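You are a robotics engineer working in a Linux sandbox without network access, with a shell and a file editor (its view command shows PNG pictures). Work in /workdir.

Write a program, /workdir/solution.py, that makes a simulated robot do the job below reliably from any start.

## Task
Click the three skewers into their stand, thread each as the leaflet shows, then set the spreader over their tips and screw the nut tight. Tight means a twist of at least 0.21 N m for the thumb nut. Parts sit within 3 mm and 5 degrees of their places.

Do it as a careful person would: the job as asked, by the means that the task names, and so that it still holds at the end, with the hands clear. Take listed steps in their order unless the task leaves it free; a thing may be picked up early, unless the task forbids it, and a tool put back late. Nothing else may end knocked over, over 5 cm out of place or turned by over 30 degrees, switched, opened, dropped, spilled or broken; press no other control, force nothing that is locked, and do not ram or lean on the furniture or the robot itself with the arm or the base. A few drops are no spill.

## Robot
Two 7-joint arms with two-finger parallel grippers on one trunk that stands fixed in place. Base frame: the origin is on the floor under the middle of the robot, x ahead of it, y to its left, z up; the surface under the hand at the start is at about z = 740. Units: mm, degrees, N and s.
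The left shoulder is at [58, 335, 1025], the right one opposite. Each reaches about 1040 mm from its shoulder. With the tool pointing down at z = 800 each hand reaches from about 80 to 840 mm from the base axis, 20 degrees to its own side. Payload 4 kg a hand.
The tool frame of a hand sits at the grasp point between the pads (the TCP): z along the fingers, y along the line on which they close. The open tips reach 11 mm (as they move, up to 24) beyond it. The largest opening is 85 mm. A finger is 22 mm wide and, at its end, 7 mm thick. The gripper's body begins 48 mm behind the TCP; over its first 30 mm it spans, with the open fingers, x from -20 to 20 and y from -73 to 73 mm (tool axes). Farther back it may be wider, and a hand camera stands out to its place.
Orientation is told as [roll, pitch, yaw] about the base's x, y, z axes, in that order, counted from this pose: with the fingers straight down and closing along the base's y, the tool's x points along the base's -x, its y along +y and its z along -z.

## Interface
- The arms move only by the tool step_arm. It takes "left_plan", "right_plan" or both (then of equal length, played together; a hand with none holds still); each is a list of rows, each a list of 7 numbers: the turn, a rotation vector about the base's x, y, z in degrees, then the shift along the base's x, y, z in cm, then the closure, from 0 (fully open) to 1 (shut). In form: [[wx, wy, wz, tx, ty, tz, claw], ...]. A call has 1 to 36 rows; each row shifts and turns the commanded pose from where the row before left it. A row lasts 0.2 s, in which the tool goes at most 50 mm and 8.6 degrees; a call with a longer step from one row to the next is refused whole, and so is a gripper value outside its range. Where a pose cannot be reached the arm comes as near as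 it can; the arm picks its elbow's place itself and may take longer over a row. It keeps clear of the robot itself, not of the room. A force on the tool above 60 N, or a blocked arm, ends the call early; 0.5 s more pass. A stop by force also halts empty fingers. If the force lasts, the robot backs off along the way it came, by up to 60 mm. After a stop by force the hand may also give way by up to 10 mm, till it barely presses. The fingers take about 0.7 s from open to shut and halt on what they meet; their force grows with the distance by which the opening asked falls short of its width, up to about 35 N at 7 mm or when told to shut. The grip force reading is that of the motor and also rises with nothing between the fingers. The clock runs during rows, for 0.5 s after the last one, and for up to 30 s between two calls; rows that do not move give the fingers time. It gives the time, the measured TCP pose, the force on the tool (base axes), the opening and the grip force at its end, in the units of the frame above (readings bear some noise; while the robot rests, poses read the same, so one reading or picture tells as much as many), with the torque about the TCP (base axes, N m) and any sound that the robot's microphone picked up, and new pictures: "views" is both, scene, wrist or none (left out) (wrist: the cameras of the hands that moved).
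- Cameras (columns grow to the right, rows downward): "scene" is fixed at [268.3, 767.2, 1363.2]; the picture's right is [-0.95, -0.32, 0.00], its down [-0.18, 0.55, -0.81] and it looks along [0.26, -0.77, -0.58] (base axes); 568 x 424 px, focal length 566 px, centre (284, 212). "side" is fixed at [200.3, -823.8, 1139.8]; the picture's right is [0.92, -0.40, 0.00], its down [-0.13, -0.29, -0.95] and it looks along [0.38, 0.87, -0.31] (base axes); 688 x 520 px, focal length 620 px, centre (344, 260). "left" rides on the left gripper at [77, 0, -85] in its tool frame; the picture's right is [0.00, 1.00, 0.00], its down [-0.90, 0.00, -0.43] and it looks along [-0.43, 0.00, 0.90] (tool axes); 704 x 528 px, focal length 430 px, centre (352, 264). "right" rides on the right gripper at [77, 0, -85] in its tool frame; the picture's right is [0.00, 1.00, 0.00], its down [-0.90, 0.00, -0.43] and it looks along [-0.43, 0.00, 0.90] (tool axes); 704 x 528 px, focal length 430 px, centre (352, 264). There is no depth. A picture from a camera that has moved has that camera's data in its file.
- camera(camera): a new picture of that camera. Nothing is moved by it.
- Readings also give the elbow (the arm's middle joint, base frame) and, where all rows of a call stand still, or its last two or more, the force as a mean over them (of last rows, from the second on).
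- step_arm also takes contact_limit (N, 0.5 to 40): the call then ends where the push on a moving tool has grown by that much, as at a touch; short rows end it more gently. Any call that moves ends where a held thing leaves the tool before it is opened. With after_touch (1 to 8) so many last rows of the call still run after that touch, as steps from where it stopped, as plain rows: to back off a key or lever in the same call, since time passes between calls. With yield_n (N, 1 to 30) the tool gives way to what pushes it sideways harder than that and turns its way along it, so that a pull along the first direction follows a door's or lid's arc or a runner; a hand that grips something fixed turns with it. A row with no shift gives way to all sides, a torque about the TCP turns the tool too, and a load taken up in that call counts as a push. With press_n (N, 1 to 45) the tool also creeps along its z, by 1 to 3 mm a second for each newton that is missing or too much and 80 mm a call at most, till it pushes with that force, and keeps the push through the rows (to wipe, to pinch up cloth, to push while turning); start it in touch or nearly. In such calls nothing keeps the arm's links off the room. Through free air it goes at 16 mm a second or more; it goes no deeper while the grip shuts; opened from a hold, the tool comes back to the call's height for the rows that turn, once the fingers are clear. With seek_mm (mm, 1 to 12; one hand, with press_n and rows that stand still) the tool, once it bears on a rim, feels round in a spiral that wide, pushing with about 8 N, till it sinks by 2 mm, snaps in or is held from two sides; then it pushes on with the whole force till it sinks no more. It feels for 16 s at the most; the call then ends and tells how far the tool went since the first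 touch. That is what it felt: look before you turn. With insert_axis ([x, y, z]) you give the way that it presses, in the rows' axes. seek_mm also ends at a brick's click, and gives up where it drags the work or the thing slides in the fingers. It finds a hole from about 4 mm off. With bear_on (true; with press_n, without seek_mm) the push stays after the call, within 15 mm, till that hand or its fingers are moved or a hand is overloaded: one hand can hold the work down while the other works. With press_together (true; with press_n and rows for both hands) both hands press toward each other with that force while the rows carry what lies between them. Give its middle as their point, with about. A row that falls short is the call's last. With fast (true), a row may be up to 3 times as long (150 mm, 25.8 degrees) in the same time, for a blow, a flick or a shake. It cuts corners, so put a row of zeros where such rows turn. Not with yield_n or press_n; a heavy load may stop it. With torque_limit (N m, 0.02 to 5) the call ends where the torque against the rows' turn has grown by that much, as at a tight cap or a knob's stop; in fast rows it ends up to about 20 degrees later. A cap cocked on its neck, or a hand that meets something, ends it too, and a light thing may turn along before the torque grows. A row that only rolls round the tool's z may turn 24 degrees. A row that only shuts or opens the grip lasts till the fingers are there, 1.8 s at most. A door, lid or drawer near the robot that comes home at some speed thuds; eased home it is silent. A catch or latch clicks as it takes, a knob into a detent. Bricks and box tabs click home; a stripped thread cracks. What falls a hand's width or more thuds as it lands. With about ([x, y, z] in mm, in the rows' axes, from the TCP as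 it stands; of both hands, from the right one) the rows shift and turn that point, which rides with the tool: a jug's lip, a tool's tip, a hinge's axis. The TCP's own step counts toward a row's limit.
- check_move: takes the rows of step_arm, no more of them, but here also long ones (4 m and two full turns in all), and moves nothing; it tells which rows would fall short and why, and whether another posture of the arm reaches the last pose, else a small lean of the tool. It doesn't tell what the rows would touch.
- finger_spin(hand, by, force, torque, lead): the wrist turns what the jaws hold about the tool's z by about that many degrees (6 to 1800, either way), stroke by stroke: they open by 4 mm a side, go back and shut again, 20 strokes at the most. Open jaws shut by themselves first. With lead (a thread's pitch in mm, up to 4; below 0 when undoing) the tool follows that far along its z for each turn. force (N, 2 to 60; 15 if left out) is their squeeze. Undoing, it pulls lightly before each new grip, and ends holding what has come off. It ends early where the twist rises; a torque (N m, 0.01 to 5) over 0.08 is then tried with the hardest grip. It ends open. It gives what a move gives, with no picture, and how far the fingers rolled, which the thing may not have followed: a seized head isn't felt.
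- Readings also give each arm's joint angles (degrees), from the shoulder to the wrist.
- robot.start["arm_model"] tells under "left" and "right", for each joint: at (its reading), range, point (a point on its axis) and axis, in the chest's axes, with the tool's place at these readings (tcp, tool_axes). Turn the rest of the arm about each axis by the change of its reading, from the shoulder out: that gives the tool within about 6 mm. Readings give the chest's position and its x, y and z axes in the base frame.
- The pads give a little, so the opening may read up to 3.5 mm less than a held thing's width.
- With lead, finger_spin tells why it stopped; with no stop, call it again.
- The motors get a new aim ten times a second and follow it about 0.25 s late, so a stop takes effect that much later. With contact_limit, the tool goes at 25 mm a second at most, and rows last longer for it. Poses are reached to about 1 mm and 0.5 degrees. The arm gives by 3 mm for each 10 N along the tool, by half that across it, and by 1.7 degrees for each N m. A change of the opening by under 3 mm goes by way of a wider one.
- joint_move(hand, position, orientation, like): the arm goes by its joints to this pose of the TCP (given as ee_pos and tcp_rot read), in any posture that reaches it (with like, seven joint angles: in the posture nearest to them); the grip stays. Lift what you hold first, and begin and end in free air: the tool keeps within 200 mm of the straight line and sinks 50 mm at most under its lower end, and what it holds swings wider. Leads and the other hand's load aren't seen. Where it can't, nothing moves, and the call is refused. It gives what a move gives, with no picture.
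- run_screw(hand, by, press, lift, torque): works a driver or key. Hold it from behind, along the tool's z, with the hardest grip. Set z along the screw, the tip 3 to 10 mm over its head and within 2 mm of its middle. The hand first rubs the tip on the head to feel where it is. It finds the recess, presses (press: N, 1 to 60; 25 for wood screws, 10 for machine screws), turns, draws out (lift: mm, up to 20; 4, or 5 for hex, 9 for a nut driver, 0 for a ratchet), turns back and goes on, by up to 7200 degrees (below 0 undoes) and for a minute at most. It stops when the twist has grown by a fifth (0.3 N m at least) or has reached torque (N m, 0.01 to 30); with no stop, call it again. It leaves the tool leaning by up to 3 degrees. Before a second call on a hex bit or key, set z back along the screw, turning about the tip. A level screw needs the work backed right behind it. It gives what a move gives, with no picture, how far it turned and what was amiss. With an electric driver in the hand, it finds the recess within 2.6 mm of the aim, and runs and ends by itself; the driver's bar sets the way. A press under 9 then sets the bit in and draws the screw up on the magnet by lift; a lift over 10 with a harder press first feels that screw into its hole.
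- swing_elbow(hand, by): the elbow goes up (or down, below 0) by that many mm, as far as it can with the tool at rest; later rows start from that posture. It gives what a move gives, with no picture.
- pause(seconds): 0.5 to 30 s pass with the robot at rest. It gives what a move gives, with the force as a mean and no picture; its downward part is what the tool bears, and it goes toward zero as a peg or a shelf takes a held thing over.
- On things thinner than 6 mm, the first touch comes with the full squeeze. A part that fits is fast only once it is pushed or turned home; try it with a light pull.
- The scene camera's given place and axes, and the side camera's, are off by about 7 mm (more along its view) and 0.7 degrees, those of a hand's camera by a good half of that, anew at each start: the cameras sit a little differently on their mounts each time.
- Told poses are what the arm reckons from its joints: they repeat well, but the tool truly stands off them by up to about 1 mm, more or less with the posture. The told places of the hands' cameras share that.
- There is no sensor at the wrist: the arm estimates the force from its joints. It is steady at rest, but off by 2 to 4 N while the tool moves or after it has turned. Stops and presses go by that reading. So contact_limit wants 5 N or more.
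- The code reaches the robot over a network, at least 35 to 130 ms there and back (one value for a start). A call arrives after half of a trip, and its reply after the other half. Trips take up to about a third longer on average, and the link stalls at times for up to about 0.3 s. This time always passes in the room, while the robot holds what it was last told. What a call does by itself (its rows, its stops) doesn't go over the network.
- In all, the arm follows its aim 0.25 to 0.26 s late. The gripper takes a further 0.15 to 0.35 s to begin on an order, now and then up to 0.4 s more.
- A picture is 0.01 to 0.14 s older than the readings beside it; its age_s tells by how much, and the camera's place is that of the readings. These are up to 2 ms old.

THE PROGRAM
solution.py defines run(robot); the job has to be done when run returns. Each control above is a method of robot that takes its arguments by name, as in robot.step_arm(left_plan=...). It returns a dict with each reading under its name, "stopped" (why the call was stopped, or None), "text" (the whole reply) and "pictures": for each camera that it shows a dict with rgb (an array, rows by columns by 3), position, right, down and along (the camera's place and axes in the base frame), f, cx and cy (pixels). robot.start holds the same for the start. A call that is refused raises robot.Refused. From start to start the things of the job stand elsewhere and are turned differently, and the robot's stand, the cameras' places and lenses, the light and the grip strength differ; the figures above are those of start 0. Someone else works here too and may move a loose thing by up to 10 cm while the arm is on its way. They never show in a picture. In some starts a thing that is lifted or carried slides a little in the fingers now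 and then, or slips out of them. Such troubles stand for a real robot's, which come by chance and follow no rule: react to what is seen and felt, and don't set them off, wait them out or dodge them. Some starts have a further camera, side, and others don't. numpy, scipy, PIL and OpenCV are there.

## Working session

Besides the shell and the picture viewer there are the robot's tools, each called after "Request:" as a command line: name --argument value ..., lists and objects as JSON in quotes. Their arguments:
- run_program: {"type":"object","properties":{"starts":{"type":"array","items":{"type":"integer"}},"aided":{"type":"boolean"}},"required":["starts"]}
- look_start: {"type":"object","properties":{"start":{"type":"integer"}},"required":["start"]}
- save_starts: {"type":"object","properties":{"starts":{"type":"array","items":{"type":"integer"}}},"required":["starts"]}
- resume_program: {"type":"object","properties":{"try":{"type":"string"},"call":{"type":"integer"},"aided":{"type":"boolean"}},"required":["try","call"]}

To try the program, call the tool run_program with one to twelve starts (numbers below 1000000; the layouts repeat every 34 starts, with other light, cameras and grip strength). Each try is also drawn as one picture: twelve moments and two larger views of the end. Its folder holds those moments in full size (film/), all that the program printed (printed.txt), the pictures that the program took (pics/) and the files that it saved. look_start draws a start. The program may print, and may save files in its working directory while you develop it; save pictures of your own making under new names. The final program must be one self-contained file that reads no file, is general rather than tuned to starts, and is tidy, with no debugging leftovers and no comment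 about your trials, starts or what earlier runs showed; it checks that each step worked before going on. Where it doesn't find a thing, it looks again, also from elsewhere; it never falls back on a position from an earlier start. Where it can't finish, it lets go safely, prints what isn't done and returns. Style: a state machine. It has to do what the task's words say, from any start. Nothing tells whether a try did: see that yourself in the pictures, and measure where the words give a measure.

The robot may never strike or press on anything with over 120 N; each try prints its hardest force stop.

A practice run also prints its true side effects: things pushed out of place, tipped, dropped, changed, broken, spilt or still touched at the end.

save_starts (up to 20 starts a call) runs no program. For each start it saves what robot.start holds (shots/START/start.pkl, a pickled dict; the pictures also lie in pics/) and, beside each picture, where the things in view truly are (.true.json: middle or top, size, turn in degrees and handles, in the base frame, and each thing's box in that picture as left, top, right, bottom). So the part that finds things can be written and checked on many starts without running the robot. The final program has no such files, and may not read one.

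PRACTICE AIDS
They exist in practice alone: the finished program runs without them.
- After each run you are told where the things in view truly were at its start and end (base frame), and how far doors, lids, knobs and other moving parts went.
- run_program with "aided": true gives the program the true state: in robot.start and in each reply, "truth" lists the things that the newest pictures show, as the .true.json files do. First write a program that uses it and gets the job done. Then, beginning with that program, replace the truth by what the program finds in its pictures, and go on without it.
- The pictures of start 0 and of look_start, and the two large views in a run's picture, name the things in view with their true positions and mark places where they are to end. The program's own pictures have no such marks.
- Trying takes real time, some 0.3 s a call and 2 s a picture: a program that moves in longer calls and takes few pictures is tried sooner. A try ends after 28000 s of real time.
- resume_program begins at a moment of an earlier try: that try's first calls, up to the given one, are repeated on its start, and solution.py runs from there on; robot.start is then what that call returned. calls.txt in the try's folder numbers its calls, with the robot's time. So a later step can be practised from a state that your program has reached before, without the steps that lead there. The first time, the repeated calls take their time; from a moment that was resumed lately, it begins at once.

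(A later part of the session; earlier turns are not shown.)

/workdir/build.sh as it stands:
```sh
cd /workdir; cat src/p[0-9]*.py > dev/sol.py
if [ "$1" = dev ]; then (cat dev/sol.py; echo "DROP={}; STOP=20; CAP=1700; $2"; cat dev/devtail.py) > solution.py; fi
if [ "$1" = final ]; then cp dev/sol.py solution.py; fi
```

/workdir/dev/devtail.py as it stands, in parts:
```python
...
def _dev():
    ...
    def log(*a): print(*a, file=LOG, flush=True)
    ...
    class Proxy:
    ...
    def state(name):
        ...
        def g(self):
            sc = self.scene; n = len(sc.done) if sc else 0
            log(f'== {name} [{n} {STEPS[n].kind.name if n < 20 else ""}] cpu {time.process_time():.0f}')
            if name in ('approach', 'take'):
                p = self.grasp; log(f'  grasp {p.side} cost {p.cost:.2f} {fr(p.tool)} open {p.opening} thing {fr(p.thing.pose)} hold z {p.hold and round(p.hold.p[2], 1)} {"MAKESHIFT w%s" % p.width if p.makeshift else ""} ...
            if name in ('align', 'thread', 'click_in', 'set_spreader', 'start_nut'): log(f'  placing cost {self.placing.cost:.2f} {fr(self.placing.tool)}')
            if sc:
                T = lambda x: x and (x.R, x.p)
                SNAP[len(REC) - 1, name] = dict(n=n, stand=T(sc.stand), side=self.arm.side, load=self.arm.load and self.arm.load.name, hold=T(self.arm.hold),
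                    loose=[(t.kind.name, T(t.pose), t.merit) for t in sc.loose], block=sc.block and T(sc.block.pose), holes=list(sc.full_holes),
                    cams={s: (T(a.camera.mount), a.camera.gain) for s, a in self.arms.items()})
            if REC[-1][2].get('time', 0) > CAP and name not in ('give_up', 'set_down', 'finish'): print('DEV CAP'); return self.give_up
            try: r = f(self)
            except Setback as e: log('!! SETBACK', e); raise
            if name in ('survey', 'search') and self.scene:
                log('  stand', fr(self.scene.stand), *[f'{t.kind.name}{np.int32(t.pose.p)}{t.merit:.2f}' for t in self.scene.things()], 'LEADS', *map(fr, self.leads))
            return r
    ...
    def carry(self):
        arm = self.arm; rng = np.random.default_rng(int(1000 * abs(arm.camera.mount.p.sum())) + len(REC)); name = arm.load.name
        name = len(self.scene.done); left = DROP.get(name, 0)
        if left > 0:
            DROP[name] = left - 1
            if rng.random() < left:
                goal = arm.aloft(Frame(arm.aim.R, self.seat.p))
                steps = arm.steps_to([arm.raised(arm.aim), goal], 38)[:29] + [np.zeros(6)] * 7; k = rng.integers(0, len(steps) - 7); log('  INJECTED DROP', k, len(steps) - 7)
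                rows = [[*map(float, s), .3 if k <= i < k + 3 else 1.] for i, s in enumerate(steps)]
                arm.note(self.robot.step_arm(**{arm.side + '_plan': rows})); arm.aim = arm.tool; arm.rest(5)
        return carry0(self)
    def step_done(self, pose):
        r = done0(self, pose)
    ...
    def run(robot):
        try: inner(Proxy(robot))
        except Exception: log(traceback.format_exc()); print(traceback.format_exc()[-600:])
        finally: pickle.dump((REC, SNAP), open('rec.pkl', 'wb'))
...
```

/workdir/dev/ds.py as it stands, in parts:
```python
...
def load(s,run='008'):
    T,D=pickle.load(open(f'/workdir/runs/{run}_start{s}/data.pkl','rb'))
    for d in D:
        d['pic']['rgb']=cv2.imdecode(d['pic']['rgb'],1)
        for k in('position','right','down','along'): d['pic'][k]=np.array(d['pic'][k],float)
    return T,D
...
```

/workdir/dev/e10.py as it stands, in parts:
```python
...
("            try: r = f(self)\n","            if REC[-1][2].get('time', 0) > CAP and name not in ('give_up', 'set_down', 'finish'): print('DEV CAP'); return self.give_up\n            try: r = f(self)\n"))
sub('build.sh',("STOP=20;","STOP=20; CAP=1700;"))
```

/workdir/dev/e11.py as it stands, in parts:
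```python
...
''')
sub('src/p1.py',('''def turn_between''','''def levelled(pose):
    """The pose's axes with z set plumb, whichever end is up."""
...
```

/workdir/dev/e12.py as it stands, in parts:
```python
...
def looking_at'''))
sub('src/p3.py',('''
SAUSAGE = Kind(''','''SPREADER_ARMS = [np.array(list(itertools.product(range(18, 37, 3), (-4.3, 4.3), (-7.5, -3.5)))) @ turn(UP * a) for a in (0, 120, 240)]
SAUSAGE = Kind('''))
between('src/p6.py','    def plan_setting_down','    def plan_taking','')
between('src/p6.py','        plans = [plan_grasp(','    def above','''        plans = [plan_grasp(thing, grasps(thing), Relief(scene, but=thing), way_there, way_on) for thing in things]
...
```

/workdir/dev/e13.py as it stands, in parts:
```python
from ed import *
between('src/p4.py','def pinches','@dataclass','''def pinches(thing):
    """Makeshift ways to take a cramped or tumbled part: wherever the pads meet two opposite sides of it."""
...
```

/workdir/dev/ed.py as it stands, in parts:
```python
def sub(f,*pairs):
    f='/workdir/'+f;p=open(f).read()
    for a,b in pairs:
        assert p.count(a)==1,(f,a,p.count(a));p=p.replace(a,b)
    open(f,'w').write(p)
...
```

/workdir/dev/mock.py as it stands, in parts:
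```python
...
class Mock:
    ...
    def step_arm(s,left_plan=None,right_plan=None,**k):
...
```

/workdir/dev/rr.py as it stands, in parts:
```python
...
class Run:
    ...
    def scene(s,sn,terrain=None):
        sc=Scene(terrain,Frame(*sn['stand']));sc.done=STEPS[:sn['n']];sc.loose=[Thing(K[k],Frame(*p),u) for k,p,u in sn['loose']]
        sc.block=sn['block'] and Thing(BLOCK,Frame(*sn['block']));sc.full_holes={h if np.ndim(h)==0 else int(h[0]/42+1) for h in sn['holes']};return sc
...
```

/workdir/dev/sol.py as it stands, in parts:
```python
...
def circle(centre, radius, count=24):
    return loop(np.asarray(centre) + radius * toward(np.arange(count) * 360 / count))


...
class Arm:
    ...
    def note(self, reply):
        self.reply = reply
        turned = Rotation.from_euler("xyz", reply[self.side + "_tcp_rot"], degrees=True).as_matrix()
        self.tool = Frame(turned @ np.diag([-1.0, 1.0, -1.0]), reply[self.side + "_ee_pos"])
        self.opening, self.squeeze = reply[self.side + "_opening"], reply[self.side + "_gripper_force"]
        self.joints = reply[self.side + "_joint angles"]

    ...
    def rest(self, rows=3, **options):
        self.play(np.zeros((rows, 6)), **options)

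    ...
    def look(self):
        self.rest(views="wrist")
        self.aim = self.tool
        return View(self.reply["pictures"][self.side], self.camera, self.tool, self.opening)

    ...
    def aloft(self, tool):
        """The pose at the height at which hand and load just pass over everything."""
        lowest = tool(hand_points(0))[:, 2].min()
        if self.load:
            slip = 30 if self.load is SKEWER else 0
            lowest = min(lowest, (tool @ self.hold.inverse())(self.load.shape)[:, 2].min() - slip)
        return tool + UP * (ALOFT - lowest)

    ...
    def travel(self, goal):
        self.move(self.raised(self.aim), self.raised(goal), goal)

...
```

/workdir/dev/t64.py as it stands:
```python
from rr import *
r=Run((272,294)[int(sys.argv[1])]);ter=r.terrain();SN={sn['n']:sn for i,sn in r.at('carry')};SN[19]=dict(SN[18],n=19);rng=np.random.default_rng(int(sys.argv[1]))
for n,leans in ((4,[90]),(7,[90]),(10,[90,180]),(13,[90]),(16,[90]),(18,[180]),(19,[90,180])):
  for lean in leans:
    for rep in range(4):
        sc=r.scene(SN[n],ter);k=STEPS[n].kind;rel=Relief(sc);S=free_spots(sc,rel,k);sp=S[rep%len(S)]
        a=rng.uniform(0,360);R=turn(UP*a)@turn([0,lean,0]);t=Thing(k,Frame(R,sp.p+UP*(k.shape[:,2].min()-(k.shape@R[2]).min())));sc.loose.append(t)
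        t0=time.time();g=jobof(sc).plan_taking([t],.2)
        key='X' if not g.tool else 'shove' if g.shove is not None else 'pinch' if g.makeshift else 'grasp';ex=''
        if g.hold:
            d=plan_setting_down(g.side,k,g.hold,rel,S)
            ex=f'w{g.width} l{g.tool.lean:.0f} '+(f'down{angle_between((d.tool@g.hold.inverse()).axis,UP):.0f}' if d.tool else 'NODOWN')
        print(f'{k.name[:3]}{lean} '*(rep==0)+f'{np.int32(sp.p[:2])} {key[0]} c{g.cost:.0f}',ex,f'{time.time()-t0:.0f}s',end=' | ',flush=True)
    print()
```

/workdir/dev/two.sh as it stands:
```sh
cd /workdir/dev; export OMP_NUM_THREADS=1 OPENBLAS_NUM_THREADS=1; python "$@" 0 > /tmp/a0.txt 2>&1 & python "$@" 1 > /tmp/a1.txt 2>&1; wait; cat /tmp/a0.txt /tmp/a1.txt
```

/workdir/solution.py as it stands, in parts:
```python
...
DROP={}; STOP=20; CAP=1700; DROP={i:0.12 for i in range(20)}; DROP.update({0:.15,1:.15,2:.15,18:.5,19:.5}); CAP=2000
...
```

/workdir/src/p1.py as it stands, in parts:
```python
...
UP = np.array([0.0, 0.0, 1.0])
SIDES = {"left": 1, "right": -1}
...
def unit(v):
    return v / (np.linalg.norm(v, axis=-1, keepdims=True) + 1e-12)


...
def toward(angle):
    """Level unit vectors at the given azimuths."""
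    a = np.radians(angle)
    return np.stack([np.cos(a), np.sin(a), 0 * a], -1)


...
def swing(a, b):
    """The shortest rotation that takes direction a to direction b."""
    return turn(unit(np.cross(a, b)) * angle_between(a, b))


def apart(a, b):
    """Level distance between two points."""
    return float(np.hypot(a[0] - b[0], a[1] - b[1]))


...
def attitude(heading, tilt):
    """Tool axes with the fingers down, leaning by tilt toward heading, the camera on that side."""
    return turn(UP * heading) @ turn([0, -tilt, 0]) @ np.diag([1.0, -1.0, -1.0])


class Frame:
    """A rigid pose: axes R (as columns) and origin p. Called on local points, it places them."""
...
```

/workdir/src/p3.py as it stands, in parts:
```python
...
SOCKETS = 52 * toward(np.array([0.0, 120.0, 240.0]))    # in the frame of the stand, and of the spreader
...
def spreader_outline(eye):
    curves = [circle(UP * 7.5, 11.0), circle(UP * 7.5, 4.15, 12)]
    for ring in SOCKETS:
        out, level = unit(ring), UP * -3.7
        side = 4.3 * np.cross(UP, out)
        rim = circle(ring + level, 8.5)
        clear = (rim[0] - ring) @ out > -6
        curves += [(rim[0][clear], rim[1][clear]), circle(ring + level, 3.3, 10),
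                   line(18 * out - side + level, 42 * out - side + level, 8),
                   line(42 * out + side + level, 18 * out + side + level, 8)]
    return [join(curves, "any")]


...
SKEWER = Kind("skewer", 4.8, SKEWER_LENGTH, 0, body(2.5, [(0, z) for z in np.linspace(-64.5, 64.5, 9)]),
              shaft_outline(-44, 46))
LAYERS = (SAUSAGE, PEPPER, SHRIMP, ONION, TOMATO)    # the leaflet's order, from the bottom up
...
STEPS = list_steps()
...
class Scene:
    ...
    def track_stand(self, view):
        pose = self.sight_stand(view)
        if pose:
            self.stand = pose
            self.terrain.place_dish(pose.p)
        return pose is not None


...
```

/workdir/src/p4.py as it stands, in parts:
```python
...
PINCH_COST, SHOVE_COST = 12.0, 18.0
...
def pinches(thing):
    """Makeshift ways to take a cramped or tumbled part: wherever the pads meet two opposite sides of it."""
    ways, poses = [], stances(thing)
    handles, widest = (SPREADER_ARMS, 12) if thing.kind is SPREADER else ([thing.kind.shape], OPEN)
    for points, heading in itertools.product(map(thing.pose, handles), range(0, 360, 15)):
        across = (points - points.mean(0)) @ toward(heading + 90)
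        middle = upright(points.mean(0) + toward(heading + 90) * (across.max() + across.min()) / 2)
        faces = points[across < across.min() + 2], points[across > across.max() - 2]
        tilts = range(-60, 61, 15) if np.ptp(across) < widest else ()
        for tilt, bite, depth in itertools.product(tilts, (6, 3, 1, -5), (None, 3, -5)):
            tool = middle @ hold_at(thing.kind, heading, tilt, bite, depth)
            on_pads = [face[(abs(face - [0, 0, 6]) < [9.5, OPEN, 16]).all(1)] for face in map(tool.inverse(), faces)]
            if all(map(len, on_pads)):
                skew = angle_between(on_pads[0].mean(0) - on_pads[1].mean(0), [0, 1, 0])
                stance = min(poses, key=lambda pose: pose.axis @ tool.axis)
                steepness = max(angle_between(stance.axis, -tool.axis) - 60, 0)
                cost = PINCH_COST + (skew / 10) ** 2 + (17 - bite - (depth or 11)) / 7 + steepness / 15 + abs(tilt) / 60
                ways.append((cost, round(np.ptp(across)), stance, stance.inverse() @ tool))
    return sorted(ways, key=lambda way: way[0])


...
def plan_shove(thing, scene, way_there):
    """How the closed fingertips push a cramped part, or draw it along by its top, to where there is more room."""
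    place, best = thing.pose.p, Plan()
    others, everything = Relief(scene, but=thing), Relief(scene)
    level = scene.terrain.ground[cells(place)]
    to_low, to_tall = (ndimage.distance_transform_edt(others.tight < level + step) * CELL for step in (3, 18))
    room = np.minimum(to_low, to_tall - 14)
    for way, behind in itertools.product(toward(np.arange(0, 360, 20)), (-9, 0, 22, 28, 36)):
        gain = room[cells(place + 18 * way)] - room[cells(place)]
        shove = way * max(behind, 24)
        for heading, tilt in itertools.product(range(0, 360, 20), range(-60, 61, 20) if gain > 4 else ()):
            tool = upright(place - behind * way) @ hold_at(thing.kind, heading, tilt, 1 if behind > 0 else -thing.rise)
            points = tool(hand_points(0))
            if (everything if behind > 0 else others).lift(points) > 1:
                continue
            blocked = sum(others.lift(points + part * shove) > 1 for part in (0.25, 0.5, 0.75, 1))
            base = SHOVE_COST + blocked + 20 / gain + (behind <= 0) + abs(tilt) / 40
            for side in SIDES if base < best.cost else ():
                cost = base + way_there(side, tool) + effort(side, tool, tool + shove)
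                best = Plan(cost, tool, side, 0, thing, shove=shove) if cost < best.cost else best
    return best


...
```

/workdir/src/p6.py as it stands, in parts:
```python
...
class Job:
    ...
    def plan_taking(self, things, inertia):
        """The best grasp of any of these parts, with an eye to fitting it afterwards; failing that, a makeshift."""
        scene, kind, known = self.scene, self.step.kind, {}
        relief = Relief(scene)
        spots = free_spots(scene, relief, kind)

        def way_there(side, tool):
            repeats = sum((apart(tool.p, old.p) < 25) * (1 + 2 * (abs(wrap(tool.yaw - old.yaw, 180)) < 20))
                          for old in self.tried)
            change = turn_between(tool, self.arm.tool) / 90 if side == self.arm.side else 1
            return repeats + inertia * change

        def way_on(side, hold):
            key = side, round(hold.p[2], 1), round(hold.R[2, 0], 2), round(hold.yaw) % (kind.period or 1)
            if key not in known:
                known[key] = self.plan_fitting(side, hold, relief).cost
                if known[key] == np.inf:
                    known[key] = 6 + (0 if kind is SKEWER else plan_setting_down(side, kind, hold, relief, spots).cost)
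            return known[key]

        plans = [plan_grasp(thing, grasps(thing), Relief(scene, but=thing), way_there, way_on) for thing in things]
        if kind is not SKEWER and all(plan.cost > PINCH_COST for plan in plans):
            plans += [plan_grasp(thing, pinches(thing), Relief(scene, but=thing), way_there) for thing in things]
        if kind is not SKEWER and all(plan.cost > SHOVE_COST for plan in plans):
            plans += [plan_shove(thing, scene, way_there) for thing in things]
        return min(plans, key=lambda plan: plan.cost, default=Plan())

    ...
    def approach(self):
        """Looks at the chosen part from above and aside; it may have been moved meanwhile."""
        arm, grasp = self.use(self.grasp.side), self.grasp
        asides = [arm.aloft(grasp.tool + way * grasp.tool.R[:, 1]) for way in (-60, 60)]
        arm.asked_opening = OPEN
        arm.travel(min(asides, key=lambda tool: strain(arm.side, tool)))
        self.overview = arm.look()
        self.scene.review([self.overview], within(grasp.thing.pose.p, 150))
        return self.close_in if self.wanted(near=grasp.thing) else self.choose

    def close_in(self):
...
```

```bash
cd /workdir; cat > dev/e14.py <<'E'
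from ed import *
sub('src/p1.py',('unit(np.cross(a, b)) * angle','unit(np.cross(a, b + 1e-7)) * angle'))
sub('src/p3.py',('''    curves = [circle(UP * 7.5, 11.0), circle(UP * 7.5, 4.15, 12)]
    for ring in SOCKETS:
        out, level = unit(ring), UP * -3.7
''','''    hub, level = (UP * 7.5, UP * -3.7) if eye[2] > 0 else (UP * -7.5, UP * -7.3)
    curves = [circle(hub, 11.0), circle(hub, 4.15, 12)]
    for ring, out in zip(SOCKETS, unit(SOCKETS)):
'''))
sub('src/p4.py',('steepness / 15','steepness / 10'))
sub('src/p6.py',('''        self.overview = arm.look()
''','''        self.overview = arm.look()
        if grasp.thing.kind is not SKEWER and apart(grasp.thing.pose.p, self.scene.stand.p) < 110:
            self.scene.track_stand(self.overview)
'''),
('''        if kind is not SKEWER and all(plan.cost > SHOVE_COST for plan in plans):
            plans += [plan_shove(thing, scene, way_there) for thing in things]
''','''        if kind is not SKEWER and all(plan.cost > SHOVE_COST for plan in plans):
            plans += [plan_shove(thing, scene, way_there) for thing in things]
'''))
sub('src/p4.py',('room = np.minimum(to_low, to_tall - 14)','room = np.minimum(to_low, to_tall - 14).clip(max=35)'))
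sub('dev/devtail.py',('''        return carry0(self)
''','''        n = len(self.scene.done)
        if rng.random() < SPECIAL.get(n, 0):
            SPECIAL[n] -= 1
            if arm.load in LAYERS or rng.random() < .3:
                q = self.scene.stand.p + toward(rng.uniform(0, 360)) * rng.uniform(15, 65); log('  INJECTED DROP in dish', q)
                arm.travel(arm.aloft(Frame(attitude(-25 * SIDES[arm.side], 10), q)))
            else:
                log('  INJECTED DROP tumbling'); arm.travel(Frame(attitude(-70 * SIDES[arm.side], 112), [440, -40 * SIDES[arm.side], 960]))
            arm.note(self.robot.step_arm(**{arm.side + '_plan': [[0.] * 6 + [.3]] * 4 + [[0.] * 6 + [1.]] * 7})); arm.rest(3)
        return carry0(self)
'''),
('''        try: inner(Proxy(robot))
''','''        key = int(sum(t['centre'][0] for t in robot.start.get('truth', []) if 'sausage' in t['name'])); log('key', key)
        exec(MODES.get(key, MODES.get(0, '')), G)
        try: inner(Proxy(robot))
'''),('if n < 20 else','if n < len(STEPS) else'),('dict(n=n,','dict(n=n if n < 3 else n + 20 - len(STEPS), short=len(STEPS) < 20,'))
sub('build.sh',('STOP=20;','STOP=20; SPECIAL={}; MODES={};'))
sub('dev/rr.py',("sc.done=STEPS[:sn['n']];","sc.done=[x for x in STEPS[:sn['n']] if not(sn.get('short') and x.kind in LAYERS)];sc.done=sc.done[:1]*(sn['n']-len(sc.done))+sc.done;"))
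E
python dev/e14.py; sh build.sh; cd dev; sed -i 's/for n,leans in .*/for n,leans in ((18,[180]),(19,[180])):/' t64.py; sh two.sh t64.py; ls ../shots | tr '\n' ' '; python - <<'E'
import json,glob
for n in range(34):
    T={}
    for f in glob.glob(f'/workdir/shots/{n}/**/*.true.json',recursive=True):
        j=json.load(open(f));j=j if isinstance(j,list) else j.get('things',j)
        for t in j:
            if 'sausage' in t['name']: T[tuple(t['centre'])]=1
    print(n,int(sum(c[0] for c in T)),len(T),end=' | ')
E
```

```text
spr180 [ 792 -308] p c20 w10 l60 down75 0s | [ 804 -438] p c21 w11 l60 down75 0s | [ 429 -255] p c20 w9 l45 down74 0s | [ 417 -504] p c21 w10 l45 down74 1s | 
nut180 [ 427 -248] p c20 w29 l45 down74 1s | [ 739 -263] p c20 w29 l60 down75 1s | [405 -38] p c21 w29 l45 down74 1s | [405 139] p c20 w29 l45 down74 1s | 
spr180 [ 450 -261] p c20 w10 l60 down75 0s | [ 817 -297] p c20 w9 l60 down75 0s | [429 -39] p c21 w11 l45 down74 0s | [430 142] p c21 w10 l45 down74 0s | 
nut180 [435 -39] p c21 w29 l45 down74 1s | [424 107] p c20 w29 l60 down75 1s | [ 433 -170] p c21 w29 l45 down74 1s | [435 238] p c21 w29 l45 down75 1s | 
0 1 10 11 12 13 14 15 16 17 18 19 2 20 21 22 23 24 25 26 27 28 29 3 30 31 32 33 4 5 6 7 8 9 0 1295 3 | 1 1669 3 | 2 1542 3 | 3 1620 3 | 4 1569 3 | 5 1458 3 | 6 1704 3 | 7 1308 3 | 8 1323 3 | 9 1301 3 | 10 1264 3 | 11 1393 3 | 12 1461 3 | 13 1384 3 | 14 1609 3 | 15 1488 3 | 16 1403 3 | 17 1413 3 | 18 1179 3 | 19 1443 3 | 20 1298 3 | 21 1444 3 | 22 1688 3 | 23 1462 3 | 24 1866 3 | 25 1693 3 | 26 1171 3 | 27 1516 3 | 28 1559 3 | 29 1375 3 | 30 1615 3 | 31 1538 3 | 32 1278 3 | 33 1452 3 | 
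```

```bash
cd /workdir && sh build.sh dev "CAP=1500; MODES={0:'STOP=18;SPECIAL={i:.55 for i in range(3,18)}'}; MODES.update({k:'del STEPS[3:18];SPECIAL={3:1.5,4:2};DROP={0:.4,1:.4,2:.4}' for k in (1542,1458,1308,1323,1264)}); MODES.update({k:'STOP=18;SPECIAL={i:.9 for i in range(11,18)}' for k in (1461,1384,1609)})"
```

```text
(no output)
```

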